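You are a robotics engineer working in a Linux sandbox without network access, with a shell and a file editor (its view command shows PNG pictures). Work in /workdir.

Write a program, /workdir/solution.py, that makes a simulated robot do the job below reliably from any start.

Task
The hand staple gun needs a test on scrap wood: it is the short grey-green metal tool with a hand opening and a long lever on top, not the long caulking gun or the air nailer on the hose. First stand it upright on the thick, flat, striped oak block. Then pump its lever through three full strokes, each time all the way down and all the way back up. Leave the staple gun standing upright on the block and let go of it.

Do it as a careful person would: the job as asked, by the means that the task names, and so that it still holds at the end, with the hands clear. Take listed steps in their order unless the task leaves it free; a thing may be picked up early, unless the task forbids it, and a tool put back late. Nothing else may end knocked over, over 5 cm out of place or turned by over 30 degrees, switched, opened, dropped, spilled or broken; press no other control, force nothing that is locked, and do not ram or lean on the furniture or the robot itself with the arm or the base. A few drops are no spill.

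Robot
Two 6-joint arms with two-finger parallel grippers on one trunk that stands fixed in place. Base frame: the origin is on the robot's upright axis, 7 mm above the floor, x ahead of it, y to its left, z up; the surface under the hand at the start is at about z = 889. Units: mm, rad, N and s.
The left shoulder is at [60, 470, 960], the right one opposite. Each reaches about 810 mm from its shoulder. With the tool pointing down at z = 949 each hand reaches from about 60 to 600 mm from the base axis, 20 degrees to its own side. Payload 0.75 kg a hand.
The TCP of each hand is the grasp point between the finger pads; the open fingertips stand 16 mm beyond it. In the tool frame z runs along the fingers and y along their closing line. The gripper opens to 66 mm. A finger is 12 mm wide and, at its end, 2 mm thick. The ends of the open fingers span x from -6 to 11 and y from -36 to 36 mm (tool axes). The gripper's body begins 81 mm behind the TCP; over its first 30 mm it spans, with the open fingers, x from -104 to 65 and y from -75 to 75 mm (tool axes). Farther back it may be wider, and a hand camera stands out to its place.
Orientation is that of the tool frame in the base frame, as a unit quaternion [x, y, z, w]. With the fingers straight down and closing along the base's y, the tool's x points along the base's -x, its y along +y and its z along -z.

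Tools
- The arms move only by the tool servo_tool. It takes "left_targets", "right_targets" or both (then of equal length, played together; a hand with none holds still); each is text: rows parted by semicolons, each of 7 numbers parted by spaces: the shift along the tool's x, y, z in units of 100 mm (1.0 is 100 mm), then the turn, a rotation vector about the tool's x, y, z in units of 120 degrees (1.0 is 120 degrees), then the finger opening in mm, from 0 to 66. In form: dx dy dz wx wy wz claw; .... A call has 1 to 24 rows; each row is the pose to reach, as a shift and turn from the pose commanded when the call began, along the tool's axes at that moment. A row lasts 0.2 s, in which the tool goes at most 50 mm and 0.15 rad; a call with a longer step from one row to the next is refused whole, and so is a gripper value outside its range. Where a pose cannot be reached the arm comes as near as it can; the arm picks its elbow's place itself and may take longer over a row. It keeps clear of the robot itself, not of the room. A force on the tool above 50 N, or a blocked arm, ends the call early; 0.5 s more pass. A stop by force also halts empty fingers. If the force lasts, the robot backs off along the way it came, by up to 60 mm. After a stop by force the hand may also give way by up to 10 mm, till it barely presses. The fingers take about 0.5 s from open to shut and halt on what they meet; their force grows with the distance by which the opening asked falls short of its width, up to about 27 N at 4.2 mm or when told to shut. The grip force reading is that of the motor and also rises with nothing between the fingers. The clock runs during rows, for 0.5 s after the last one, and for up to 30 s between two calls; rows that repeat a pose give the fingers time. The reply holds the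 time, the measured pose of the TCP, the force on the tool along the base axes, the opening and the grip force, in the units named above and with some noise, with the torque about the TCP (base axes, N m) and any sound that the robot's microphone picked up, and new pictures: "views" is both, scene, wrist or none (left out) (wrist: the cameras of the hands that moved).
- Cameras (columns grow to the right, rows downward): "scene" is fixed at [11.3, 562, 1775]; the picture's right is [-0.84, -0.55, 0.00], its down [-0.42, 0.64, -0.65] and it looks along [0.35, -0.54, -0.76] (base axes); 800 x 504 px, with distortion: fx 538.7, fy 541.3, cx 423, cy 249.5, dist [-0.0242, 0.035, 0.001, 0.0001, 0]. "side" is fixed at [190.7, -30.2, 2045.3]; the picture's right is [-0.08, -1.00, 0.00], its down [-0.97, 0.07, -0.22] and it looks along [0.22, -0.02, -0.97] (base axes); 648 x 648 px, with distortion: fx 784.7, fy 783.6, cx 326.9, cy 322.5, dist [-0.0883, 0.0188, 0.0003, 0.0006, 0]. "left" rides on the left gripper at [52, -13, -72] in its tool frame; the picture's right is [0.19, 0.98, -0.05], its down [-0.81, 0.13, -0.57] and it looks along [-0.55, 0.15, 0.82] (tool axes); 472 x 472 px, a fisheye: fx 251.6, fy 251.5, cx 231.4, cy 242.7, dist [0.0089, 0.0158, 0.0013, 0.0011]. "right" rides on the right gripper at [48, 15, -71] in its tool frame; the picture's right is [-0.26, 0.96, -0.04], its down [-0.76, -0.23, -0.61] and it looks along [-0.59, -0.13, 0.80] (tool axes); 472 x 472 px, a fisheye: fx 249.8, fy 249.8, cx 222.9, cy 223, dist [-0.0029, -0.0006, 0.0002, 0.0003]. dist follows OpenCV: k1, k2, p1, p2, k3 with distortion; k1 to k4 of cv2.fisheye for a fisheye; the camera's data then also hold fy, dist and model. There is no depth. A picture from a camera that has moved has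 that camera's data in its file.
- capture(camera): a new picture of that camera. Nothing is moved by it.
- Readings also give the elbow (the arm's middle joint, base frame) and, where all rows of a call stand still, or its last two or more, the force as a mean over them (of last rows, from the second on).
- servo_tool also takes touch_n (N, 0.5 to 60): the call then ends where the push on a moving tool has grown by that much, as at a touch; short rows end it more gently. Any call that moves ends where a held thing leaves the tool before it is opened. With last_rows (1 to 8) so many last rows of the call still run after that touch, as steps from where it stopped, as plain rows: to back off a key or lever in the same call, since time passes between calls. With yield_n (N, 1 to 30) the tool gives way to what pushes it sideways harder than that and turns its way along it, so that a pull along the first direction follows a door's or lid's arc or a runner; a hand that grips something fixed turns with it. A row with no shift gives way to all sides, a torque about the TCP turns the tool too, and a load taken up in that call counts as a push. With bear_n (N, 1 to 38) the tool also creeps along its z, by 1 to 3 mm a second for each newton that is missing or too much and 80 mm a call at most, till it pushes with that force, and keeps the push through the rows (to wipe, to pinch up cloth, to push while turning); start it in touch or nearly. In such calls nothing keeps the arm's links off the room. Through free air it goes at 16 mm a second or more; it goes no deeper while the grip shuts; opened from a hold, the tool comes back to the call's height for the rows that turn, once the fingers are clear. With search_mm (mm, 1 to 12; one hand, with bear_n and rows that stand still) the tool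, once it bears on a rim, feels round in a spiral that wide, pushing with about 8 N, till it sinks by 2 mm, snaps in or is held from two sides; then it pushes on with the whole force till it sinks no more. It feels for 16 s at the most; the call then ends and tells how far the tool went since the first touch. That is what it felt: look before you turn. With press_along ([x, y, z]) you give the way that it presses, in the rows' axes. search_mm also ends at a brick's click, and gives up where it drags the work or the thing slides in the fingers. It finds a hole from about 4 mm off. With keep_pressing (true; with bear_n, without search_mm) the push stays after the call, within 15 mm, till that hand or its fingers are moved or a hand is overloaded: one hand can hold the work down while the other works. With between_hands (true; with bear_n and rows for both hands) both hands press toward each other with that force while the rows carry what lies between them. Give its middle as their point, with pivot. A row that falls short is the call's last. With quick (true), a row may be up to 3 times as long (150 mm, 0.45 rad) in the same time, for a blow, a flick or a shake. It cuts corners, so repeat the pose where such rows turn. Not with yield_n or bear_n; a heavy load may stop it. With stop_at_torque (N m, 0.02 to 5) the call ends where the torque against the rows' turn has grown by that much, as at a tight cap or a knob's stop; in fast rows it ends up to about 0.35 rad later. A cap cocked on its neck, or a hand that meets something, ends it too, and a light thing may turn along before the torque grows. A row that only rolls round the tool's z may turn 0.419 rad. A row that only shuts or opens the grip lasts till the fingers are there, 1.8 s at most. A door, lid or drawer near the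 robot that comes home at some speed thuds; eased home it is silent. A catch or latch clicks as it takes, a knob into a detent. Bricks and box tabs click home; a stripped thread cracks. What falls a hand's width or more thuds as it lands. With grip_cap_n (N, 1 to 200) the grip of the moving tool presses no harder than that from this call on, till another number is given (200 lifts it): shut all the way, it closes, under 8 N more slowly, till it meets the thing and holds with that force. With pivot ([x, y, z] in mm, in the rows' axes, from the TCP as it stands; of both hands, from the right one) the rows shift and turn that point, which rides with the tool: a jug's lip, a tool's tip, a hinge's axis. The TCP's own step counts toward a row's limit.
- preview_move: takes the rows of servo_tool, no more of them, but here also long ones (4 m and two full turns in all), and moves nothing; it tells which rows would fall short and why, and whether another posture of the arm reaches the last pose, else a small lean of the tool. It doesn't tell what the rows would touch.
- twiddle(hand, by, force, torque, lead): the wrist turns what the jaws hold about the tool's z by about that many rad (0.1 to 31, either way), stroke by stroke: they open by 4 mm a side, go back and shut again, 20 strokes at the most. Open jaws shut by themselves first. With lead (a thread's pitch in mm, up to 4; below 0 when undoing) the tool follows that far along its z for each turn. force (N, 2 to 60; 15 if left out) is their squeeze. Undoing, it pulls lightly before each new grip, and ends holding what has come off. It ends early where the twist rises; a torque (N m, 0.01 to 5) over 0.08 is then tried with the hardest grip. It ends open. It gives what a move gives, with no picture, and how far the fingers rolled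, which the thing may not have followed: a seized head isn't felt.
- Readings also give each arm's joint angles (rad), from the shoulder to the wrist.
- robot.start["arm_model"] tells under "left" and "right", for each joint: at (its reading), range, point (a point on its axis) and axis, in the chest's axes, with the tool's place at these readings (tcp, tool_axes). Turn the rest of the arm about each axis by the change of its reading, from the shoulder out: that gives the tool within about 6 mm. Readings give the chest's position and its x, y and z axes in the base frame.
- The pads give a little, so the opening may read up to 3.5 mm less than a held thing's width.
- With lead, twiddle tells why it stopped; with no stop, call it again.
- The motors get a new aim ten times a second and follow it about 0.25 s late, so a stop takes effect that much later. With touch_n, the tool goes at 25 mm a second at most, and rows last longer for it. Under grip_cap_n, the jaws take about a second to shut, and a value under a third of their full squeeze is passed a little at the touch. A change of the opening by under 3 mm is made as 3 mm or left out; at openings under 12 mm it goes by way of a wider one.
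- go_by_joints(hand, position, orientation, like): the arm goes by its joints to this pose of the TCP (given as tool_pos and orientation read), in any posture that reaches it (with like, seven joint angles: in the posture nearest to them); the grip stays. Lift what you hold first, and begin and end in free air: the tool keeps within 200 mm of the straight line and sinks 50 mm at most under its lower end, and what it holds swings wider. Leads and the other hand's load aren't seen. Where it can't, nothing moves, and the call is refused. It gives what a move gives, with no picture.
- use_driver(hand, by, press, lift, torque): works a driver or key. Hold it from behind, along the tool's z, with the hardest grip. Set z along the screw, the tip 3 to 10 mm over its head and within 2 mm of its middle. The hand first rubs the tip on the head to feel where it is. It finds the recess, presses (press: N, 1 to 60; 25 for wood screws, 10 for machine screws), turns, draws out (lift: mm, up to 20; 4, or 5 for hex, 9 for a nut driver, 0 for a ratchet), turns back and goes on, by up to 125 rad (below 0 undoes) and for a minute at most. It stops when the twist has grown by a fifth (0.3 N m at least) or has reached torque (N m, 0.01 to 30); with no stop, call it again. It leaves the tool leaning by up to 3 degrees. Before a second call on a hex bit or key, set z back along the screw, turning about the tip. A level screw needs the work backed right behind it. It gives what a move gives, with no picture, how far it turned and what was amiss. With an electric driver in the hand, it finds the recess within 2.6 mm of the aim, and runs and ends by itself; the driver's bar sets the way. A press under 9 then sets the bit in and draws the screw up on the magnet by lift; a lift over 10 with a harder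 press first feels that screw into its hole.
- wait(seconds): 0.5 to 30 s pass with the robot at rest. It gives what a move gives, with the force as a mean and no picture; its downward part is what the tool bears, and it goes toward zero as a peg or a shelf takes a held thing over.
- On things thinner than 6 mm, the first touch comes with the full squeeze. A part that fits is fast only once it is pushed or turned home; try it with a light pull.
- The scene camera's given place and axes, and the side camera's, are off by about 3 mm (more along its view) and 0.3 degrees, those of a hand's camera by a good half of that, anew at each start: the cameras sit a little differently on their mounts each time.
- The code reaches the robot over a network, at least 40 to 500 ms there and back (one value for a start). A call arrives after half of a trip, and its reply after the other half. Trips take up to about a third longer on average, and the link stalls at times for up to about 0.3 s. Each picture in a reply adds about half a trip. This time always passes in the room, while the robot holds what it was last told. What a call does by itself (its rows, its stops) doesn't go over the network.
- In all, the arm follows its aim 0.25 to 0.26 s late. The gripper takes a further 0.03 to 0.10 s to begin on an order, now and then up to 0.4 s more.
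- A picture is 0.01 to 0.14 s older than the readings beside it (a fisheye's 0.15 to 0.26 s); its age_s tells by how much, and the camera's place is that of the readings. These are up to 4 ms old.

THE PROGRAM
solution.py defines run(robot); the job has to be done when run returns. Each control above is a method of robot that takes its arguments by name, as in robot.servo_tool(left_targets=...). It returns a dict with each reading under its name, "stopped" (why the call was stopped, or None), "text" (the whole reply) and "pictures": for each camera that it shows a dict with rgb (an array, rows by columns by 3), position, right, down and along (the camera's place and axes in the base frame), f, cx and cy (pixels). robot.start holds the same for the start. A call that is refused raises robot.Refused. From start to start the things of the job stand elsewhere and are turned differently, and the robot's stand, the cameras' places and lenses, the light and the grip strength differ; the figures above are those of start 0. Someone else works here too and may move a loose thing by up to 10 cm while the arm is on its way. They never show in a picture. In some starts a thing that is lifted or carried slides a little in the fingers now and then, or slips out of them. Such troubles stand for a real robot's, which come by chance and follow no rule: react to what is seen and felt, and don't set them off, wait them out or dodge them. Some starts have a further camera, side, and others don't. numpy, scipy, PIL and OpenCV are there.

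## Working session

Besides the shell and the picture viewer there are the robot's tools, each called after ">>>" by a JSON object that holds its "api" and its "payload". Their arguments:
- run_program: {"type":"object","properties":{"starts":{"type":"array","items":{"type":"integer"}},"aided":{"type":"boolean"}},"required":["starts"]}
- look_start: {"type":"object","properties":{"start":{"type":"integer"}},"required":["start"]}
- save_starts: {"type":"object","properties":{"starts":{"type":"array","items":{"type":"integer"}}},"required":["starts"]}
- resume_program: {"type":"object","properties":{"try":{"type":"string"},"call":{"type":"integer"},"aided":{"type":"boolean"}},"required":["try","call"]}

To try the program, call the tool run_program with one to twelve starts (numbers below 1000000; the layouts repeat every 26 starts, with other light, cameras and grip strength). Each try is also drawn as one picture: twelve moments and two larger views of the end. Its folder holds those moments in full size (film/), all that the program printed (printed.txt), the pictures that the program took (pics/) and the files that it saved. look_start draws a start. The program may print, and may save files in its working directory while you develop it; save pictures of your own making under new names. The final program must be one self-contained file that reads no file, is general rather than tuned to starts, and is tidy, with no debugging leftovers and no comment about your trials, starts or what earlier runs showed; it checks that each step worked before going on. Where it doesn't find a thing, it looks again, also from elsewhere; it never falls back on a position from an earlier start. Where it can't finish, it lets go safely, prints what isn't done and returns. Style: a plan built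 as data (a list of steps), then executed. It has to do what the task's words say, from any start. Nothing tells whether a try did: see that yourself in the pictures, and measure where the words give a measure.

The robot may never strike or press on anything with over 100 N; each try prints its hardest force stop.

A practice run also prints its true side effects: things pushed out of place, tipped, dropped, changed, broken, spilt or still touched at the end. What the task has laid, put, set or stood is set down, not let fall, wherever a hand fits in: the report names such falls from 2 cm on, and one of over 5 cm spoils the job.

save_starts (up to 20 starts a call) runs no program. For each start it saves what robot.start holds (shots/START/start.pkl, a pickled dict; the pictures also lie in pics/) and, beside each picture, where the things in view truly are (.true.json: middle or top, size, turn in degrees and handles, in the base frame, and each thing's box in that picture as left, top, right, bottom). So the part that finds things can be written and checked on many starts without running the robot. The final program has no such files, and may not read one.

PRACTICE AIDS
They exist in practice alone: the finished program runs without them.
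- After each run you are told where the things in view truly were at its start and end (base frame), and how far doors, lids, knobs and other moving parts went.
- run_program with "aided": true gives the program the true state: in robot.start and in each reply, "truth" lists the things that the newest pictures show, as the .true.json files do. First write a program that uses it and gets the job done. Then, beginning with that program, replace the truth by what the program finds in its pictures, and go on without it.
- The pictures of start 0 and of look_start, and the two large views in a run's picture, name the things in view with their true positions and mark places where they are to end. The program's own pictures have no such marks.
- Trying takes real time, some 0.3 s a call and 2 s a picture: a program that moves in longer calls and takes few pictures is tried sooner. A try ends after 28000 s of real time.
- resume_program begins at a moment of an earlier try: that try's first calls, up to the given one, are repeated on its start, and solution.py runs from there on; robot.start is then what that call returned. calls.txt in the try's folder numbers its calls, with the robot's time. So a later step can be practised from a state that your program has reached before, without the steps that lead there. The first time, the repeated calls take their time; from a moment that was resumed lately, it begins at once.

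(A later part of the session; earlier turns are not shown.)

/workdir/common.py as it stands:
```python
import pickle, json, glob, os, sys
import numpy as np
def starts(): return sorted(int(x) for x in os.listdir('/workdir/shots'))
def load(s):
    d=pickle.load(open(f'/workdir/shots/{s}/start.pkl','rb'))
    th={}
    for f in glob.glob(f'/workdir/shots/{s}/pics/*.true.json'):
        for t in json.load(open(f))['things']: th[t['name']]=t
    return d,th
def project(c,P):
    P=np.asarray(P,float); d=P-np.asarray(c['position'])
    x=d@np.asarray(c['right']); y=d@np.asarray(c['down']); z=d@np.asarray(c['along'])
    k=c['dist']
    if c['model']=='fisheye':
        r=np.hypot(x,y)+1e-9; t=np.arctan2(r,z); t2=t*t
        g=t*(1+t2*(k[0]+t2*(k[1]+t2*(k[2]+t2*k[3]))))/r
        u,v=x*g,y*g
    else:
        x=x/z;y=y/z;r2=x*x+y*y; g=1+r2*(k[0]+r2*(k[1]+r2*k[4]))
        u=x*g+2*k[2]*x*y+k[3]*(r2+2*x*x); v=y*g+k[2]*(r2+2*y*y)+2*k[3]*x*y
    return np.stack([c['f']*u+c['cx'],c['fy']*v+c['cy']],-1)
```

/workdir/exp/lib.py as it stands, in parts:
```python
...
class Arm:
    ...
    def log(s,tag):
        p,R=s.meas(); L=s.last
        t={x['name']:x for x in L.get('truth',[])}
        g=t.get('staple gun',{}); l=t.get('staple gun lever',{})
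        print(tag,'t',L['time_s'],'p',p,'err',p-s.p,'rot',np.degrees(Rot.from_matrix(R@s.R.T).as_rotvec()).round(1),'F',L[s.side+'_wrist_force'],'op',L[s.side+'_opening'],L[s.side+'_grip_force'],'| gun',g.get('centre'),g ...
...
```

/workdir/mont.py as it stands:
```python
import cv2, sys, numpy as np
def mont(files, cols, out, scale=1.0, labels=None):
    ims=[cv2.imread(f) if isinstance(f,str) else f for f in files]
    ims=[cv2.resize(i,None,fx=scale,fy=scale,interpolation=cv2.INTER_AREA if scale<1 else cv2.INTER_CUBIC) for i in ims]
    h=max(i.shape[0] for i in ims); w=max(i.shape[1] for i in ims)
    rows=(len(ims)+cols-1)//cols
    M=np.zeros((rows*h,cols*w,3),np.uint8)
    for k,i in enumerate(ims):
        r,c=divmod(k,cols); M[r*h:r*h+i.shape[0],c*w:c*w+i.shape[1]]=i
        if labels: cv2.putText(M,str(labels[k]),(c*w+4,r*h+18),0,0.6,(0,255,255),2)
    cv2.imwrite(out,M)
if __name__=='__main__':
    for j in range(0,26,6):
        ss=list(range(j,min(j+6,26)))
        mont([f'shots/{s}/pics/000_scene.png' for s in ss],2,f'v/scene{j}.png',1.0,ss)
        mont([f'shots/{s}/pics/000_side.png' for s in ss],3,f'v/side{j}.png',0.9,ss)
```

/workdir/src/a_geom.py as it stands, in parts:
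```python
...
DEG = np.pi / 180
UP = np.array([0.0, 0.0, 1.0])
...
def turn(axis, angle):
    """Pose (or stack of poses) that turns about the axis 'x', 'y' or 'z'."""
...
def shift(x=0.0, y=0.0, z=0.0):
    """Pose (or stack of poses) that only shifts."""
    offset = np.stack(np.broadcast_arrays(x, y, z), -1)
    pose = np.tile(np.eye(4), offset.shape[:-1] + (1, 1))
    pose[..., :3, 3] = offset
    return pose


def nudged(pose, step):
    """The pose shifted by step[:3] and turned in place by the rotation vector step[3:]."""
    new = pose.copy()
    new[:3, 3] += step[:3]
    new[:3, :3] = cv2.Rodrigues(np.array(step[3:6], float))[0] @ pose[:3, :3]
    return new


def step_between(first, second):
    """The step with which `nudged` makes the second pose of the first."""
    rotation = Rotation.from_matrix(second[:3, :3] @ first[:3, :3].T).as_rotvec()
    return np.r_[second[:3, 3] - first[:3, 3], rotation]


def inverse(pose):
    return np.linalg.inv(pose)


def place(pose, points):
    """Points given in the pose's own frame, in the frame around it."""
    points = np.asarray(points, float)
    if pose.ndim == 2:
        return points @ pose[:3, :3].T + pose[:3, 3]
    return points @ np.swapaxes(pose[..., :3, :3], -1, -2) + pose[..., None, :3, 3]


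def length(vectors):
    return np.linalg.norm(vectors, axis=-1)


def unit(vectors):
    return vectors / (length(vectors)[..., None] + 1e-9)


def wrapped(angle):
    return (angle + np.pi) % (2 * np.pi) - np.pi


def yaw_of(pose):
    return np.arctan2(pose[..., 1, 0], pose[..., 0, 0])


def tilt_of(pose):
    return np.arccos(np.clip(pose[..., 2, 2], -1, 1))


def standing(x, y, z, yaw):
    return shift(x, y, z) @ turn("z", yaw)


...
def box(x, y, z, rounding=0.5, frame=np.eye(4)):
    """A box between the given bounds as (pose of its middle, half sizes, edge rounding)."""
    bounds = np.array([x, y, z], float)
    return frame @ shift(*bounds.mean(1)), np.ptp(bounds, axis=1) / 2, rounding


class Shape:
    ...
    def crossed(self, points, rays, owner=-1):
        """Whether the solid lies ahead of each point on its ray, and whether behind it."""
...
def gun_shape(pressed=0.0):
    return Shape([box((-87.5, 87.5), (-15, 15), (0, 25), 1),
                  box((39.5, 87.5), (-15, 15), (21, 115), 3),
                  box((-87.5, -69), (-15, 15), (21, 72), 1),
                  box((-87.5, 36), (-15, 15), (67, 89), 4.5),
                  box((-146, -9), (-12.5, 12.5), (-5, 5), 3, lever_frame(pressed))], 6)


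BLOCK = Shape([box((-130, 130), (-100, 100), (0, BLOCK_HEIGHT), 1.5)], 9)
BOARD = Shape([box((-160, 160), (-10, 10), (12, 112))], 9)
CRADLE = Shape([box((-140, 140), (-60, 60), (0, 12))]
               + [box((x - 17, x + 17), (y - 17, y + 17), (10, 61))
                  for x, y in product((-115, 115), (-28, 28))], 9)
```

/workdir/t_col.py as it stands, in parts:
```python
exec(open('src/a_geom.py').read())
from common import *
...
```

View /workdir/v/a.png

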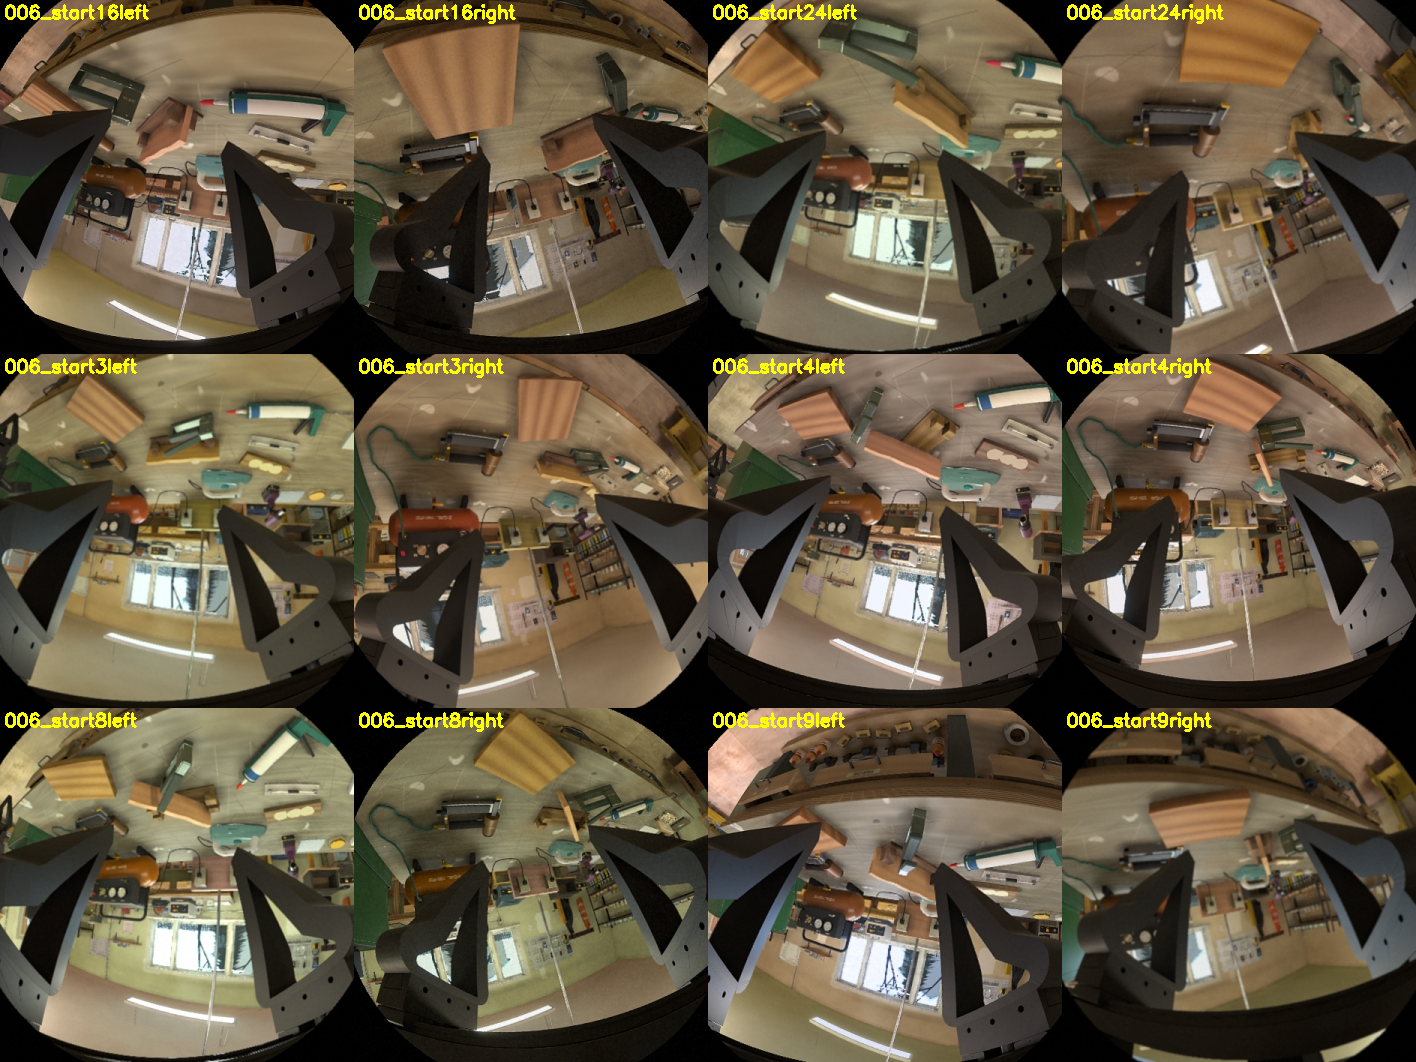

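```bash
cd /workdir && python3 - <<'E'
s=open('src/a_geom.py').read()
s=s.replace("(-10, 10), (12, 112))], 9)","(-10, 10), (12, 114))], 9)").replace("box((x - 17, x + 17), (y - 17, y + 17), (10, 61))","box((x - 15, x + 15), (y - 15, y + 15), (10, 61))").replace("product((-115, 115), (-28, 28))","product((-115, 115), (-26, 26))")
open('src/a_geom.py','w').write(s)
E
cat > src/b_arm.py <<'E'


# ---------------------------------------------------------------- the arms' build

SIDES = ("left", "right")
OPEN = 66.0


def frustum(first, second, count=(3, 3, 5)):
    """Points that fill the solid between two rectangles, each (x0, x1, y0, y1, z)."""
    return np.array([(x, y, z) for x0, x1, y0, y1, z in np.linspace(first, second, count[2])
                     for x, y in product(np.linspace(x0, x1, count[0]), np.linspace(y0, y1, count[1]))])


def finger_parts(opening):
    inner = opening / 2
    tip, knee = (-4, 9, inner, inner + 3, 16), (-16, 20, inner + 3, inner + 42, -40)
    root = (-20, 24, inner + 4, inner + 42, -81)
    return [part * [1, sign, 1] for sign in (-1, 1)
            for part in (frustum(tip, knee, (3, 2, 7)), frustum(knee, root, (4, 2, 4)))]


class Arm:
    """Kinematics and outline of one arm.  All its six angles count right-handed."""

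    def __init__(self, start, side):
        model = start["arm_model"][side]
        points = np.array(model["point"]) + start["chest position"]
        self.side = side
        self.shoulder = points[1]
        upper = points[3] - points[1]
        self.upper, self.fore = length(upper), length(points[5] - points[3])
        self.tool = length(np.array(model["tcp"]) - model["point"][5])
        outward = np.cross(model["axis"][1], UP)
        self.crook = np.arctan2(upper @ outward, upper[2]) - model["at"][1]
        self.limits = np.delete(np.array(model["range"]), 2, 0)
        self.signs = np.where([1, 0, 0, 1, 0, 1], np.sign(model["axis"][0][2]), 1)
        camera = inverse(self.pose(start)) @ camera_pose(start["pictures"][side])
        self.body = [place(camera, frustum((-10, 10, -10, 10, 0), (-10, 10, -10, 10, -20), (3, 3, 3))),
                     frustum((-25, 25, -75, 75, -81), (-25, 25, -75, 75, -105), (4, 11, 2)),
                     frustum((-30, 30, -35, 35, -105), (-30, 30, -35, 35, -220)),
                     frustum((-104, -58, -23, 23, -81), (-104, -25, -23, 23, -135), (4, 3, 4))]

    def pose(self, reply):
        pose = shift(*reply[self.side + "_tool_pos"])
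        pose[:3, :3] = Rotation.from_quat(reply[self.side + "_orientation"]).as_matrix()
        return pose

    def angles(self, reply):
        return np.delete(reply[self.side + "_joint angles"], 2) * self.signs

    def frames(self, angles):
        """Poses of the upper arm, the forearm and the tool."""
        waist, lift, elbow, roll, bend, twist = np.moveaxis(angles, -1, 0)
        upper = shift(*self.shoulder) @ turn("z", waist) @ turn("y", lift + self.crook)
        fore = upper @ shift(z=self.upper) @ turn("y", elbow - self.crook)
        wrist = fore @ shift(z=self.fore) @ turn("z", roll) @ turn("y", bend) @ turn("z", twist)
        return upper, fore, wrist @ shift(z=self.tool)

    def solve(self, poses):
        """Joint angles for tool poses, and by how much the arm could stretch further."""
        wrist = poses[..., :3, 3] - self.tool * poses[..., :3, 2] - self.shoulder
        a, b, span = self.upper, self.fore, length(wrist)
        waist, slope = np.arctan2(wrist[..., 1], wrist[..., 0]), np.arccos(wrist[..., 2] / span)
        lift = slope - np.arccos(np.clip((a * a + span ** 2 - b * b) / (2 * a * span), -1, 1)) - self.crook
        fore = slope + np.arccos(np.clip((b * b + span ** 2 - a * a) / (2 * b * span), -1, 1))
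        rest = turn("y", -fore) @ turn("z", -waist) @ poses
        angles = [waist, lift, fore - lift, np.arctan2(rest[..., 1, 2], rest[..., 0, 2]), tilt_of(rest),
                  np.arctan2(rest[..., 2, 1], -rest[..., 2, 0])]
        return np.stack(angles, -1), a + b - span

    def slack(self, poses):
        """Room that tool poses leave to a stretched arm, a joint's limit and a straight wrist."""
        angles, stretch = self.solve(poses)
        to_limit = np.minimum(angles - self.limits[:, 0], self.limits[:, 1] - angles).min(-1)
        return np.minimum(stretch - 6, 200 * np.minimum(to_limit - 0.08, angles[..., 4] - 0.2))

    def hand_points(self, opening):
        return np.vstack(finger_parts(opening) + self.body)

    def link_parts(self, angles):
        upper, fore, _ = self.frames(angles)
        return [place(frame, frustum((-28, 28, -32, 32, 0), (-28, 28, -32, 32, size), (2, 2, 9)))
                for frame, size in ((upper, self.upper), (fore, self.fore))]

    def visible_parts(self, reply, camera):
        """Convex pieces of the arm that may hide things from the named camera."""
        pose, fingers = self.pose(reply), finger_parts(reply[self.side + "_opening"])
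        if camera == self.side:
            return [place(pose, part) for part in fingers]
        return [place(pose, part) for part in fingers + self.body] + self.link_parts(self.angles(reply))
E
cat > src/c_vision.py <<'E'


# ---------------------------------------------------------------- seeing

# A picture's tone has three channels: log brightness, red against green, and green against blue.
# A tint says in which direction of these a thing differs from the bench.
TINTS = {"steel": np.array([-0.25, -1.0, 0.0], np.float32), "wood": np.array([0.0, 0.6, 0.7], np.float32)}


def camera_pose(picture):
    pose = shift(*picture["position"])
    pose[:3, :3] = np.transpose([picture["right"], picture["down"], picture["along"]])
    return pose


def blur(image, sigma):
    return cv2.GaussianBlur(image, (0, 0), sigma)


def gradients(image):
    return cv2.Sobel(image, cv2.CV_32F, 1, 0) / 8, cv2.Sobel(image, cv2.CV_32F, 0, 1) / 8


def sample(image, pixels):
    """The image's values at a two-dimensional array of pixels, zero outside it."""
    pixels = np.clip(pixels, -50, 3000).astype(np.float32)
    return cv2.remap(image, pixels[..., 0], pixels[..., 1], cv2.INTER_LINEAR)


@dataclass
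class Thing:
    shape: Shape
    tint: str
    pose: np.ndarray
    size: float
    loose: bool = False                 # not known to rest on a surface
    stretch: tuple = (1.0, 1.0, 1.0)

    def to_room(self, points):
        return place(self.pose, np.asarray(points) * self.size * self.stretch)

    def to_own(self, points):
        return place(inverse(self.pose), points) / self.size / self.stretch

    def distance(self, points):
        return self.shape.distance(self.to_own(points)) * self.size

    @property
    def middle(self):
        return self.to_room(self.shape.middle)

    def moved(self, step):
        """The thing shifted, and turned about its middle."""
        about = shift(*self.middle)
        return replace(self, pose=nudged(about, np.asarray(step, float)) @ inverse(about) @ self.pose)

    def zoomed(self, eye, factor):
        """The larger and farther thing that looks the same from the eye."""
        step = np.r_[(self.pose[:3, 3] - eye) * (factor - 1), 0, 0, 0]
        return replace(self, pose=nudged(self.pose, step), size=self.size * factor)


class View:
    """One picture, prepared for matching.  `pose` is the camera's `given` pose as corrected."""

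    def __init__(self, name, picture, robot_parts):
        self.name, self.picture, self.on_hand = name, picture, name in SIDES
        self.given = self.pose = self.expected = camera_pose(picture)
        self.doubt = np.repeat([6.0, 3 * DEG] if self.on_hand else [3.5, 0.3 * DEG], 3)
        red, green, blue = np.moveaxis(np.log(blur(picture["rgb"].astype(np.float32), 0.6) + 14), 2, 0)
        self.tone = np.dstack([(red + green + blue) / 3, 3 * blur(red - green, 0.7), 1.5 * blur(green - blue, 0.7)])
        clear = np.ones(red.shape, np.uint8)
        for part in robot_parts:
            pixels = self.project(part[unit(part - self.eye) @ self.pose[:3, 2] > 0.2])
            if len(pixels) > 2:
                cv2.fillConvexPoly(clear, cv2.convexHull(pixels.round().astype(np.int32)), 0)
        if self.on_hand:
            rows, columns = np.indices(red.shape)
            clear[np.hypot(columns - picture["cx"], rows - picture["cy"]) > 0.56 * len(red)] = 0
        self.clear = cv2.erode(clear, np.ones((5, 5), np.uint8), borderValue=0).astype(np.float32)
        self.maps = {}

    @property
    def eye(self):
        return self.pose[:3, 3]

    def project(self, points):
        lens, k = self.picture, self.picture["dist"]
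        x, y, z = np.moveaxis((points - self.eye) @ self.pose[:3, :3], -1, 0)
        radius = np.hypot(x, y) + 1e-9
        if lens["model"] == "fisheye":
            angle = np.arctan2(radius, z)
            a2 = np.minimum(angle ** 2, 2)
            gain = angle * (1 + a2 * (k[0] + a2 * (k[1] + a2 * (k[2] + a2 * k[3])))) / radius
            u, v = x * gain, y * gain
        else:
            z = np.maximum(z, 0.2 * radius)
            x, y, r2 = x / z, y / z, np.minimum((radius / z) ** 2, 1.2)
            gain = 1 + r2 * (k[0] + r2 * (k[1] + r2 * k[4]))
            u = x * gain + 2 * k[2] * x * y + k[3] * (r2 + 2 * x * x)
            v = y * gain + k[2] * (r2 + 2 * y * y) + 2 * k[3] * x * y
        return np.stack([lens["f"] * u + lens["cx"], lens["fy"] * v + lens["cy"]], -1)

    def edge_map(self, tint):
        """At half size: the direction of edges (as doubled angles) and of the rise in the tint."""
        if tint not in self.maps:
            dx, dy = gradients(blur(self.tone, 0.8))
            energy = (dx * dx + dy * dy).sum(2) + 0.04 ** 2
            tx, ty = dx @ TINTS[tint], dy @ TINTS[tint]
            steepness = np.sqrt(tx * tx + ty * ty + 0.05 ** 2)
            layers = np.dstack([(dx * dx - dy * dy).sum(2) / energy, 2 * (dx * dy).sum(2) / energy,
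                                tx / steepness, ty / steepness]) * self.clear[..., None]
            self.maps[tint] = np.ascontiguousarray(blur(layers, 1.3)[::2, ::2])
        return self.maps[tint]

    def outline(self, thing, others=()):
        """The thing's visible edges: points, pixels, normals in the picture, weights, is-outline."""
        points, tangents, normals, outer = thing.shape.edges(thing.to_own(self.eye))
        points, along, out = thing.to_room([points, points + tangents, points + normals])
        pixels, along, out = self.project(np.array([points, along, out]))
        across = unit((along - pixels)[:, ::-1] * [1, -1])
        across *= np.sign(((out - pixels) * across).sum(1, keepdims=True))
        weights = np.minimum(length(along - pixels), 1.0) * np.where(outer, 1.0, 0.35)
        for other in others:
            own = other.to_own(points)
            weights[other.shape.crossed(own, unit(other.to_own(self.eye) - own))[0]] = 0
        keep = (weights > 0) & (unit(points - self.eye) @ self.pose[:3, 2] > 0.15)
        return points[keep], pixels[keep], across[keep], weights[keep], outer[keep]

    def match(self, thing, offsets, others=()):
        """How well the thing's edges match the picture when shifted by each of the pixel offsets."""
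        _, pixels, across, weights, outer = self.outline(thing, others)
        if len(pixels) < 8:
            return np.zeros(offsets.shape[:2])
        cells, (nx, ny) = (pixels / 2).round().astype(int), across.T
        corner = cells.min(0)
        template = np.zeros((*(np.ptp(cells, axis=0)[::-1] + 1), 4), np.float32)
        np.add.at(template, tuple((cells - corner).T[::-1]),
                  weights[:, None] * np.c_[nx * nx - ny * ny, 2 * nx * ny, -nx * outer, -ny * outer])
        offsets = np.clip(offsets / 2, -150, 150)
        low = np.floor(offsets.min((0, 1)))
        size = (np.ceil(offsets.max((0, 1))) - low).astype(int) + template.shape[1::-1] + 1
        window = cv2.warpAffine(self.edge_map(thing.tint), np.c_[np.eye(2), -corner - low], tuple(size),
                                flags=cv2.INTER_NEAREST)
        scores = sum(cv2.matchTemplate(a, b, cv2.TM_CCORR) for a, b in zip(cv2.split(window), cv2.split(template)))
        return sample(scores, offsets - low) / (weights.sum() + 10)

    def nearest_edges(self, pixels, across, reach):
        """For each pixel the offset along its normal to the likeliest edge, and how clear that is."""
        steps = np.arange(-np.ceil(2 * reach) - 2, np.ceil(2 * reach) + 3)
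        line = pixels[:, None] + steps[None, :, None] * across[:, None]
        tangent = (across[:, ::-1] * [1, -1])[:, None]
        before, on, after = (sample(self.tone, line + k * tangent) for k in (-1.5, 0, 1.5))
        profile = (before + on + after) / 3
        slope = length(profile[:, 2:] - profile[:, :-2]) / 2
        askew = length(after - before)[:, 2:-2] / 3
        left, peak, right = slope[:, :-2], slope[:, 1:-1], slope[:, 2:]
        clarity = peak ** 2 / (peak ** 2 + 3 * askew ** 2 + 0.03 ** 2) * ((peak > left) & (peak >= right))
        clarity *= sample(self.clear, line[:, 2:-2])
        where = steps[2:-2] + np.clip(0.5 * (right - left) / (np.abs(2 * peak - left - right) + 1e-6), -0.5, 0.5)
        best = np.arange(len(pixels)), np.argmax(clarity * np.exp(-0.5 * (where / reach) ** 2), 1)
        return where[best], clarity[best]

    def evidence(self, thing, others=()):
        """Weight of the thing's outline that is found in the picture, and weight that is in view."""
        _, pixels, across, weights, outer = self.outline(thing, others)
        if not outer.any():
            return np.zeros(2)
        pixels, weights = pixels[outer], weights[outer] * sample(self.clear, pixels[None, outer])[0]
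        offsets, clarity = self.nearest_edges(pixels, across[outer], 1.5)
        return np.array([weights @ (np.minimum(1.4 * clarity, 1) * np.exp(-0.5 * (offsets / 1.3) ** 2)),
                         weights.sum()])


def support(views, thing, others=()):
    """Share of the thing's outline, as far as it is in view, that the pictures confirm."""
    found, in_view = sum(view.evidence(thing, others) for view in views)
    return found / (in_view + 3)


def without(things, thing):
    return [other for other in things if other is not thing]


def adjust(views, things, fixed=(), reaches=(4, 3, 2, 1.5, 1.5), level=0.0, cameras=True):
    """Fit things and camera poses to the edges by least squares; return the fitted things.

    `fixed` things only serve to set the cameras.  With `level`, the common height and size of
    the things are fitted too, the height within about that much."""
    things = list(things)
    doubts = [[level, level / 600]]
    for thing in things:
        doubts.append([30, 30, 30, 0.15, 0.15, 0.3] if thing.loose else [30, 30, 0, 0, 0, 0.3])
        doubts.append([0.004 if level else 0] * 3)
    doubts = np.concatenate(doubts + [view.doubt * cameras for view in views]) + 1e-6
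    first_view, change = 2 + 9 * len(things), np.zeros(len(doubts))
    change[first_view:] = cameras * np.ravel([step_between(view.expected, view.pose) for view in views])
    for reach in reaches:
        normal, pull = np.diag(doubts ** -2), -change / doubts ** 2
        everything = [*things, *fixed]
        for (v, view), (t, thing) in product(enumerate(views), enumerate(everything)):
            points, pixels, across, weights, _ = view.outline(thing, without(everything, thing))
            if len(points) < 8:
                continue
            offsets, clarity = view.nearest_edges(pixels, across, reach)
            weights = weights * clarity * np.maximum(1 - (offsets / (1.8 * reach)) ** 2, 0) ** 2 / (0.5 * reach) ** 2
            slope = ((view.project(points + np.eye(3)[:, None]) - pixels) * across).sum(2).T
            rows = np.zeros((len(points), len(doubts)))
            rows[:, first_view + 6 * v:first_view + 6 * v + 6] = -np.c_[slope, np.cross(points - view.eye, slope)]
            if t < len(things):
                growth = (slope @ thing.pose[:3, :3]) * place(inverse(thing.pose), points)
                rows[:, 0], rows[:, 1] = slope[:, 2], growth.sum(1)
                rows[:, 2 + 9 * t:11 + 9 * t] = np.c_[slope, np.cross(points - thing.middle, slope), growth]
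            normal += rows.T @ (rows * weights[:, None])
            pull += rows.T @ (weights * offsets)
        step = np.linalg.solve(normal, pull)
        change += step
        for t, thing in enumerate(things):
            own = step[2 + 9 * t:11 + 9 * t]
            things[t] = replace(thing.moved(own[:6] + [0, 0, step[0], 0, 0, 0]), size=thing.size * (1 + step[1]),
                                stretch=thing.stretch * (1 + own[6:]))
        for view, own in zip(views, step[first_view:].reshape(-1, 6)):
            view.pose = nudged(view.pose, own)
    return things


def square(radius, spacing):
    """A square grid of two-dimensional offsets."""
    steps = np.arange(-np.ceil(radius / spacing), np.ceil(radius / spacing) + 1) * spacing
    return np.stack(np.meshgrid(steps, steps, indexing="ij"), -1)


def best_cell(scores):
    return np.unravel_index(np.argmax(scores), scores.shape)


def aim(view, things):
    """Turn the camera, within its doubt, so that known things match best; return the match."""
    spread, best = 2.5 * view.doubt[3] + 0.3 * DEG, (-np.inf, view.expected)
    sight = unit(sum(unit(thing.middle - view.eye) for thing in things))
    sideways = unit(np.cross(sight, view.given[:3, 0]))
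    turns = square(spread, 1.5 / view.picture["f"]) @ [sideways, np.cross(sight, sideways)]
    for roll in np.arange(-(spread // (2 * DEG)), spread // (2 * DEG) + 1) * 2 * DEG:
        view.pose = nudged(view.expected, np.r_[0, 0, 0, roll * sight])
        scores = -0.01 * (length(turns) ** 2 + roll ** 2) / view.doubt[3] ** 2
        for thing in things:
            seen_at = view.project(thing.middle - np.cross(turns, thing.middle - view.eye))
            scores += view.match(thing, seen_at - view.project(thing.middle), without(things, thing))
        if scores.max() > best[0]:
            best = scores.max(), nudged(view.pose, np.r_[0, 0, 0, turns[best_cell(scores)]])
    view.pose = best[1]
    return best[0]


def likely_spots(views, thing, count):
    """Places on the bench, at the height of the thing's middle, where its tint stands out."""
    grid = square(700, 10)[30:111] + [600, 0]
    points = np.dstack([grid, np.full(grid.shape[:2], thing.middle[2])])
    width = np.ptp(thing.shape.points, axis=0)[:2].min() / 60 + 1.3
    scores = 0
    for view in views:
        pixels = view.project(points)
        clear, tint = sample(view.clear, pixels), sample(blur(view.tone @ TINTS[thing.tint], 2), pixels)
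        if clear.any():
            tint = np.clip(tint - np.median(tint[clear > 0]), -0.15, 0.6) * clear
            around = blur(tint, 3 * width) / (blur(clear, 3 * width) + 0.01)
            scores = scores + blur(tint - around * clear, width)
    scores = scores + np.zeros(grid.shape[:2], np.float32)
    peaks = scores == cv2.dilate(scores, np.ones((9, 9)))
    return grid[peaks][np.argsort(-scores[peaks])[:count]]


def scan(views, thing, spots, radius, turns, others=(), count=4):
    """The best few distinct (match, thing) for the thing turned and moved to near the spots."""
    grid = np.pad(square(radius, 3), ((0, 0), (0, 0), (0, 1)))
    found = []
    for spot, angle in product(spots, turns):
        trial = thing.moved([*(spot - thing.middle[:2]), 0, 0, 0, angle])
        scores = sum(view.match(trial, view.project(trial.middle + grid) - view.project(trial.middle), others)
                     for view in views)
        found.append((scores.max(), trial.moved([*grid[best_cell(scores)], 0, 0, 0])))
    distinct = []
    for score, trial in sorted(found, key=lambda pair: -pair[0]):
        if len(distinct) < count and all(
                length(step_between(trial.pose, kept.pose) * np.repeat([1, 100], 3)) > 30 for _, kept in distinct):
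            distinct.append((score, trial))
    return distinct


def find(views, thing, spots, radius, turns, others=(), **freedom):
    """The thing, fitted where it matches the views best near the spots, and its match."""
    fitted = [adjust(views, [trial], others, cameras=False, **freedom)[0]
              for _, trial in scan(views, thing, spots, radius, turns, others)]
    scores = [np.mean([view.match(trial, square(1, 1), others).max() for view in views])
              + support(views, trial, others) for trial in fitted]
    return fitted[np.argmax(scores)], max(scores)


HALF_TURN, FULL_TURN = np.arange(0, 180, 5) * DEG, np.arange(0, 360, 7.5) * DEG


def find_work(lead, views):
    """Find block and gun in the lead view, then their distance and size with the other views."""
    lead.pose = lead.expected
    found = []
    for height in range(680, 1130, 55):
        block = Thing(BLOCK, "wood", shift(z=height), 1.0)
        found.append(find([lead], block, likely_spots([lead], block, 3), 60, HALF_TURN, level=20))
    block = max(found, key=lambda pair: pair[1])[0]
    block = block.zoomed(lead.eye, 1 / block.size)
    gun = Thing(gun_shape(), "steel", shift(z=block.pose[2, 3]), 1.0)
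    gun, _ = find([lead], gun, likely_spots([lead], gun, 6), 55, FULL_TURN, [block])
    options = [[gun.zoomed(lead.eye, size), block.zoomed(lead.eye, size)] for size in np.arange(0.86, 1.15, 0.02)]
    things = max(options, key=lambda option: sum(aim(view, option) for view in without(views, lead)))
    for view in without(views, lead):
        aim(view, things)
    gun, block = adjust(views, things, reaches=(5, 4, 3, 2, 2, 1.5), level=40)
    gun, _ = find(views, gun, [gun.middle[:2], *likely_spots(views, gun, 2)], 45, FULL_TURN, [block])
    return adjust(views, [gun, block], reaches=(3, 2, 1.5, 1.5), level=20)


def find_clutter(views, gun, block):
    """The board and the cradle that it stands on, as far as the pictures confirm them."""
    known = [gun, block]
    for shape in (BOARD, CRADLE):
        thing = Thing(shape, "wood", shift(z=block.pose[2, 3]), block.size)
        spots = [spot for spot in likely_spots(views, thing, 12)
                 if length(spot - gun.middle[:2]) < 520 and block.distance(np.r_[spot, block.middle[2]]) > 30]
        spots = [other.middle[:2] for other in known[2:]] or spots[:4]
        if spots:
            thing, _ = find(views, thing, spots, 90, HALF_TURN, known)
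            if support(views, thing, known) > 0.3:
                known.append(thing)
    return known[2:]


def find_brink(views, gun, block):
    """Frame on the bench's front edge, its x pointing onto the bench."""
    height, near = block.pose[2, 3], min(gun.middle[0], block.middle[0])
    depths, lengths = np.arange(-330.0, 0), np.arange(-300.0, 500, 5)
    grid = np.stack(np.broadcast_arrays(depths[:, None], lengths, 0.0), -1)
    best = -np.inf, None
    for angle in np.arange(-20, 20.1, 0.25) * DEG:
        frame, scores = standing(near, block.middle[1], height, angle), 0
        points = place(frame, grid)
        for view in views:
            pixels = view.project(points)
            nx, ny = np.moveaxis(unit(np.gradient(pixels, axis=1))[..., ::-1] * [1, -1], -1, 0)
            edges = sample(view.edge_map("wood"), pixels / 2)
            scores = scores + (edges[..., 0] * (nx * nx - ny * ny) + edges[..., 1] * 2 * nx * ny).mean(1)
        behind = np.array([scores[k + 14:k + 80].max(initial=0) for k in range(len(scores))])
        scores = scores - 0.7 * behind
        if scores.max() > best[0]:
            best = scores.max(), frame @ shift(depths[np.argmax(scores)])
    return best[1]
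E
cat > dev.py <<'E'
import glob,time,sys,os
os.environ.setdefault('OPENBLAS_NUM_THREADS','1')
for _f in sorted(glob.glob('/workdir/src/*.py')): exec(compile(open(_f).read(),_f,'exec'))
cv2.setNumThreads(1)
from common import load,starts,pickle
from mont import mont
np.set_printoptions(suppress=True,precision=2,linewidth=200)
def truthposes(th):
    g=th['staple gun']; b=th['oak worktop offcut']; s=b['size'][0]/260; z=g['foot_top_z'][0]
    return standing(*g['centre'][:2],z,g['yaw']*DEG),standing(*b['centre'][:2],z,b['yaw']*DEG),s
def mkview(arms,rep,n): return View(n,rep['pictures'][n],[p for a in arms for p in a.visible_parts(rep,n)])
def draw(view,things,K=1,brink=None):
    im=view.picture['rgb'][...,::-1]; im=(255*(im/255.)**0.75).astype('uint8'); im[...,2]=np.where(view.clear>0,im[...,2],im[...,2]//2+70)
    im=cv2.resize(im,None,fx=K,fy=K,interpolation=cv2.INTER_CUBIC)
    for t in things:
        _,px,_,_,o=view.outline(t,without(things,t))
        for (u,v),oo in zip((px+.5)*K,o):
            if oo or K>1: cv2.circle(im,(int(u),int(v)),1,(0,255,0) if oo else (255,0,0),-1)
    if brink is not None:
        for u,v in (view.project(place(brink,[[0,y,0] for y in range(-300,700,20)]))+.5)*K: cv2.circle(im,(int(u),int(v)),2,(255,255,0),-1)
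    return im
def err(t,T,sym=False):
    d=t.pose[:3,3]-T[:3,3]; a=wrapped(yaw_of(t.pose)-yaw_of(T)); a=wrapped(2*a)/2 if sym else a
    return np.r_[d,a/DEG].round(1)
E
cat > t_vis.py <<'E'
from dev import *
def one(s):
    d,th=load(s); t0=time.time()
    arms=[Arm(d,h) for h in SIDES]; views=[mkview(arms,d,n) for n in ('scene','side')]
    gun,block=find_work(views[0],views); t1=time.time()
    cl=find_clutter(views,gun,block); t2=time.time(); br=find_brink(views,gun,block); t3=time.time()
    o=f'{s} t {t1-t0:.0f} {t2-t1:.0f} {t3-t2:.0f} sup '+str(np.array([support([v],t,without([gun,block],t)) for t in (gun,block) for v in views]))+str(np.array([support(views,t,without([gun,block,*cl],t)) for t in cl]))
    if th:
        G,B,sc=truthposes(th); o+=f' gun {err(gun,G)} blk {err(block,B,1)} s {gun.size-sc:.3f}'
    pickle.dump(dict(gun=gun.pose,block=block.pose,size=gun.size,cl=[(c.shape is BOARD,c.pose) for c in cl],brink=br),open(f'v/w{s}.pkl','wb'))
    cv2.imwrite(f'v/o{s}.png',draw(views[0],[gun,block,*cl],1,br))
    return o
if __name__=='__main__':
    from multiprocessing import Pool
    for o in Pool(2).imap(one,[int(x) for x in sys.argv[1:]] or starts()): print(o,flush=True)
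E
python3 t_vis.py 0 1 2 3 10 17
```

```text
0 t 5 1 1 sup [0.44 0.42 0.55 0.42][0.5  0.41] gun [ 29.6   2.8 -76.5   0.8] blk [-139.7  423.2  -76.5    9. ] s -0.194
1 t 6 1 1 sup [0.88 0.89 0.91 0.92][0.87 0.7 ] gun [1.2 4.5 6.9 0.2] blk [0.4 5.3 6.9 0.1] s -0.010
2 t 5 1 1 sup [0.8  0.79 0.94 0.9 ][0.83 0.76] gun [-1.6  5.3 -8.2  0.2] blk [-2.   0.1 -8.2  0.3] s 0.009
3 t 6 2 1 sup [0.84 0.69 0.91 0.95][0.58 0.72] gun [-2.4  5.3 -1.7 -0.3] blk [-3.6  5.1 -1.7 -0. ] s -0.006
10 t 4 2 1 sup [0.78 0.8  0.88 0.93][0.6  0.76] gun [-0.8  5.3  0.1 -0. ] blk [-1.9  7.   0.1 -0.6] s -0.009
17 t 6 1 1 sup [0.81 0.78 0.92 0.95][0.79 0.72] gun [-5.2  3.4 -6.3  0.2] blk [-3.5  1.3 -6.3  0.2] s 0.002
```

```bash
cd /workdir
python3 t_vis.py
```

```text
0 t 4 1 1 sup [0.44 0.42 0.55 0.42][0.5  0.41] gun [ 29.6   2.8 -76.5   0.8] blk [-139.7  423.2  -76.5    9. ] s -0.194
1 t 5 2 1 sup [0.88 0.89 0.91 0.92][0.87 0.7 ] gun [1.2 4.5 6.9 0.2] blk [0.4 5.3 6.9 0.1] s -0.010
2 t 6 1 1 sup [0.8  0.79 0.94 0.9 ][0.83 0.76] gun [-1.6  5.3 -8.2  0.2] blk [-2.   0.1 -8.2  0.3] s 0.009
3 t 6 1 1 sup [0.84 0.69 0.91 0.95][0.58 0.72] gun [-2.4  5.3 -1.7 -0.3] blk [-3.6  5.1 -1.7 -0. ] s -0.006
4 t 6 2 1 sup [0.79 0.8  0.89 0.94][0.74 0.7 ] gun [ 1.5 -2.3 -2.2 -0.3] blk [ 1.9 -3.8 -2.2 -0.4] s 0.003
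5 t 5 1 1 sup [0.8  0.78 0.9  0.89][0.9  0.69] gun [-3.3  0.3 -2.8 -0.3] blk [-3.  -0.6 -2.8  0.1] s -0.004
6 t 5 1 1 sup [0.89 0.77 0.87 0.91][0.56 0.72] gun [-1.1 -0.7  1.9  0.8] blk [-0.6 -1.6  1.9 -0.3] s -0.002
7 t 5 1 1 sup [0.53 0.33 0.45 0.46][0.42 0.32] gun [-281.8 -476.   -39.  -103.3] blk [-202.5  302.3  -39.    27. ] s -0.116
8 t 5 2 1 sup [0.87 0.75 0.93 0.96][0.93 0.79] gun [-1.6 -5.4  8.6 -0.1] blk [-1.  -1.1  8.6  0.3] s -0.015
9 t 6 2 1 sup [0.84 0.88 0.92 0.88][0.55 0.79] gun [-1.1  0.6 -3.7  0.2] blk [-0.7 -0.2 -3.7  0.1] s -0.001
10 t 5 2 1 sup [0.78 0.8  0.88 0.93][0.6  0.76] gun [-0.8  5.3  0.1 -0. ] blk [-1.9  7.   0.1 -0.6] s -0.009
11 t 5 1 1 sup [0.81 0.76 0.9  0.96][0.42 0.75] gun [ 3.   2.3 15.5  0.6] blk [ 3.4  8.3 15.5 -0.5] s -0.015
12 t 5 1 1 sup [0.87 0.75 0.93 0.94][0.58 0.42] gun [-3.7  2.3 -0.5  0.1] blk [-3.6  3.5 -0.5  0.4] s -0.010
13 t 5 1 1 sup [0.9  0.8  0.9  0.92][0.44 0.79] gun [-1.2 -1.   4.8 -0.4] blk [-0.2 -0.3  4.8  0.3] s -0.011
14 t 6 1 1 sup [0.79 0.71 0.91 0.94][0.93 0.74] gun [ 7.3 -6.6 10.8  0.2] blk [ 8.8 -3.4 10.8  0.4] s -0.013
15 t 5 1 1 sup [0.85 0.78 0.91 0.9 ][0.75 0.69]
16 t 4 1 1 sup [0.88 0.77 0.92 0.88][0.72 0.8 ] gun [ 2.4 -0.8  8.9 -0.2] blk [2.7 1.5 8.9 0.2] s -0.012
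17 t 6 1 1 sup [0.81 0.78 0.92 0.95][0.79 0.72] gun [-5.2  3.4 -6.3  0.2] blk [-3.5  1.3 -6.3  0.2] s 0.002
18 t 6 2 1 sup [0.82 0.88 0.92 0.93][0.49 0.63] gun [-2.  -1.   1.1  0.1] blk [-2.2 -0.6  1.1  0.2] s -0.006
19 t 7 2 1 sup [0.85 0.87 0.92 0.95][0.3  0.67] gun [-3.8 -1.2 -7.1 -0.5] blk [-4.9 -2.6 -7.1  0.2] s 0.004
20 t 5 2 1 sup [0.86 0.87 0.93 0.95][0.54 0.76] gun [ 1.6 -1.7  3.5  0.5] blk [ 2.8 -1.3  3.5 -0.2] s -0.004
21 t 5 2 1 sup [0.89 0.9  0.92 0.95][0.52 0.34] gun [ 0.3  7.5 -9.5 -0.5] blk [-0.1  5.6 -9.5  0.3] s 0.002
22 t 6 2 1 sup [0.86 0.79 0.91 0.92][0.56 0.62] gun [0.9 2.3 7.6 0.4] blk [ 2.1  5.5  7.6 -0.2] s -0.015
23 t 7 2 1 sup [0.75 0.84 0.93 0.94][0.61 0.67] gun [ 2.1 -8.   9.7 -0.4] blk [ 1.1 -2.9  9.7 -0. ] s -0.016
24 t 5 2 1 sup [0.85 0.83 0.86 0.94][0.59 0.69] gun [ 4.5 -0.1 -0.  -0. ] blk [ 4.2 -0.9 -0.   0.5] s -0.002
25 t 7 2 1 sup [0.84 0.76 0.94 0.92][0.71 0.71] gun [ 7.4 -5.3  6.  -0.1] blk [ 8.9 -4.2  6.   0.3] s -0.013
26 t 6 2 1 sup [0.86 0.73 0.93 0.92][0.68 0.67] gun [  6.4   7.2 -11.1  -0.4] blk [  4.2   3.4 -11.1  -0.2] s 0.002
27 t 5 2 1 sup [0.87 0.8  0.92 0.95][0.71 0.6 ] gun [-1.4  2.3 -8.3  0.4] blk [-0.5 -0.8 -8.3  0.3] s 0.003
28 t 6 1 1 sup [0.83 0.79 0.93 0.91][0.88 0.67] gun [0.7 0.2 2.3 0.3] blk [ 1.3 -0.1  2.3  0.1] s -0.005
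29 t 6 2 1 sup [0.83 0.85 0.91 0.92][0.39 0.58] gun [ 0.4 -0.3 -7.8  0. ] blk [ 0.8 -2.5 -7.8  0.1] s 0.001
30 t 7 2 1 sup [0.87 0.83 0.91 0.95][0.55 0.34] gun [ 2.4 -1.5  6.1 -0.4] blk [ 3.5 -1.7  6.1 -0.3] s -0.007
31 t 7 1 1 sup [0.88 0.85 0.9  0.86][0.43 0.37] gun [ 2.5 -5.1 11.  -0.3] blk [ 2.5 -2.2 11.   0. ] s -0.008
32 t 5 1 1 sup [0.84 0.82 0.93 0.94][0.76 0.8 ] gun [ -3.8   9.3 -14.9   0.1] blk [ -4.7   7.6 -14.9  -0.5] s 0.004
33 t 6 2 1 sup [0.82 0.81 0.93 0.93][0.63 0.79] gun [-0.4 -2.4 -6.8 -0.4] blk [ 0.9 -4.5 -6.8  0.2] s 0.003
34 t 6 2 1 sup [0.65 0.83 0.91 0.95][0.68 0.81] gun [ 3.6  1.8 -1.7 -0.5] blk [ 1.8  2.1 -1.7  0. ] s -0.002
35 t 6 2 1 sup [0.82 0.76 0.9  0.9 ][0.71 0.75] gun [2.3 1.4 0.4 0.2] blk [1.6 1.5 0.4 0.1] s -0.005
36 t 6 2 1 sup [0.84 0.78 0.92 0.94][0.73 0.77] gun [ 1.4  5.2 -2.2 -0. ] blk [ 1.7  6.6 -2.2 -0.4] s -0.006
37 t 6 2 1 sup [0.75 0.88 0.92 0.95][0.66 0.73] gun [ 2.  -1.1 -8.3  0.7] blk [ 0.3 -2.5 -8.3 -0.4] s 0.006
38 t 6 2 1 sup [0.8  0.91 0.9  0.95][0.7  0.73] gun [ 5.5  4.3 11.7 -0.2] blk [ 6.   9.2 11.7  0.1] s -0.017
41 t 5 2 1 sup [0.86 0.71 0.91 0.9 ][0.45 0.8 ]
```

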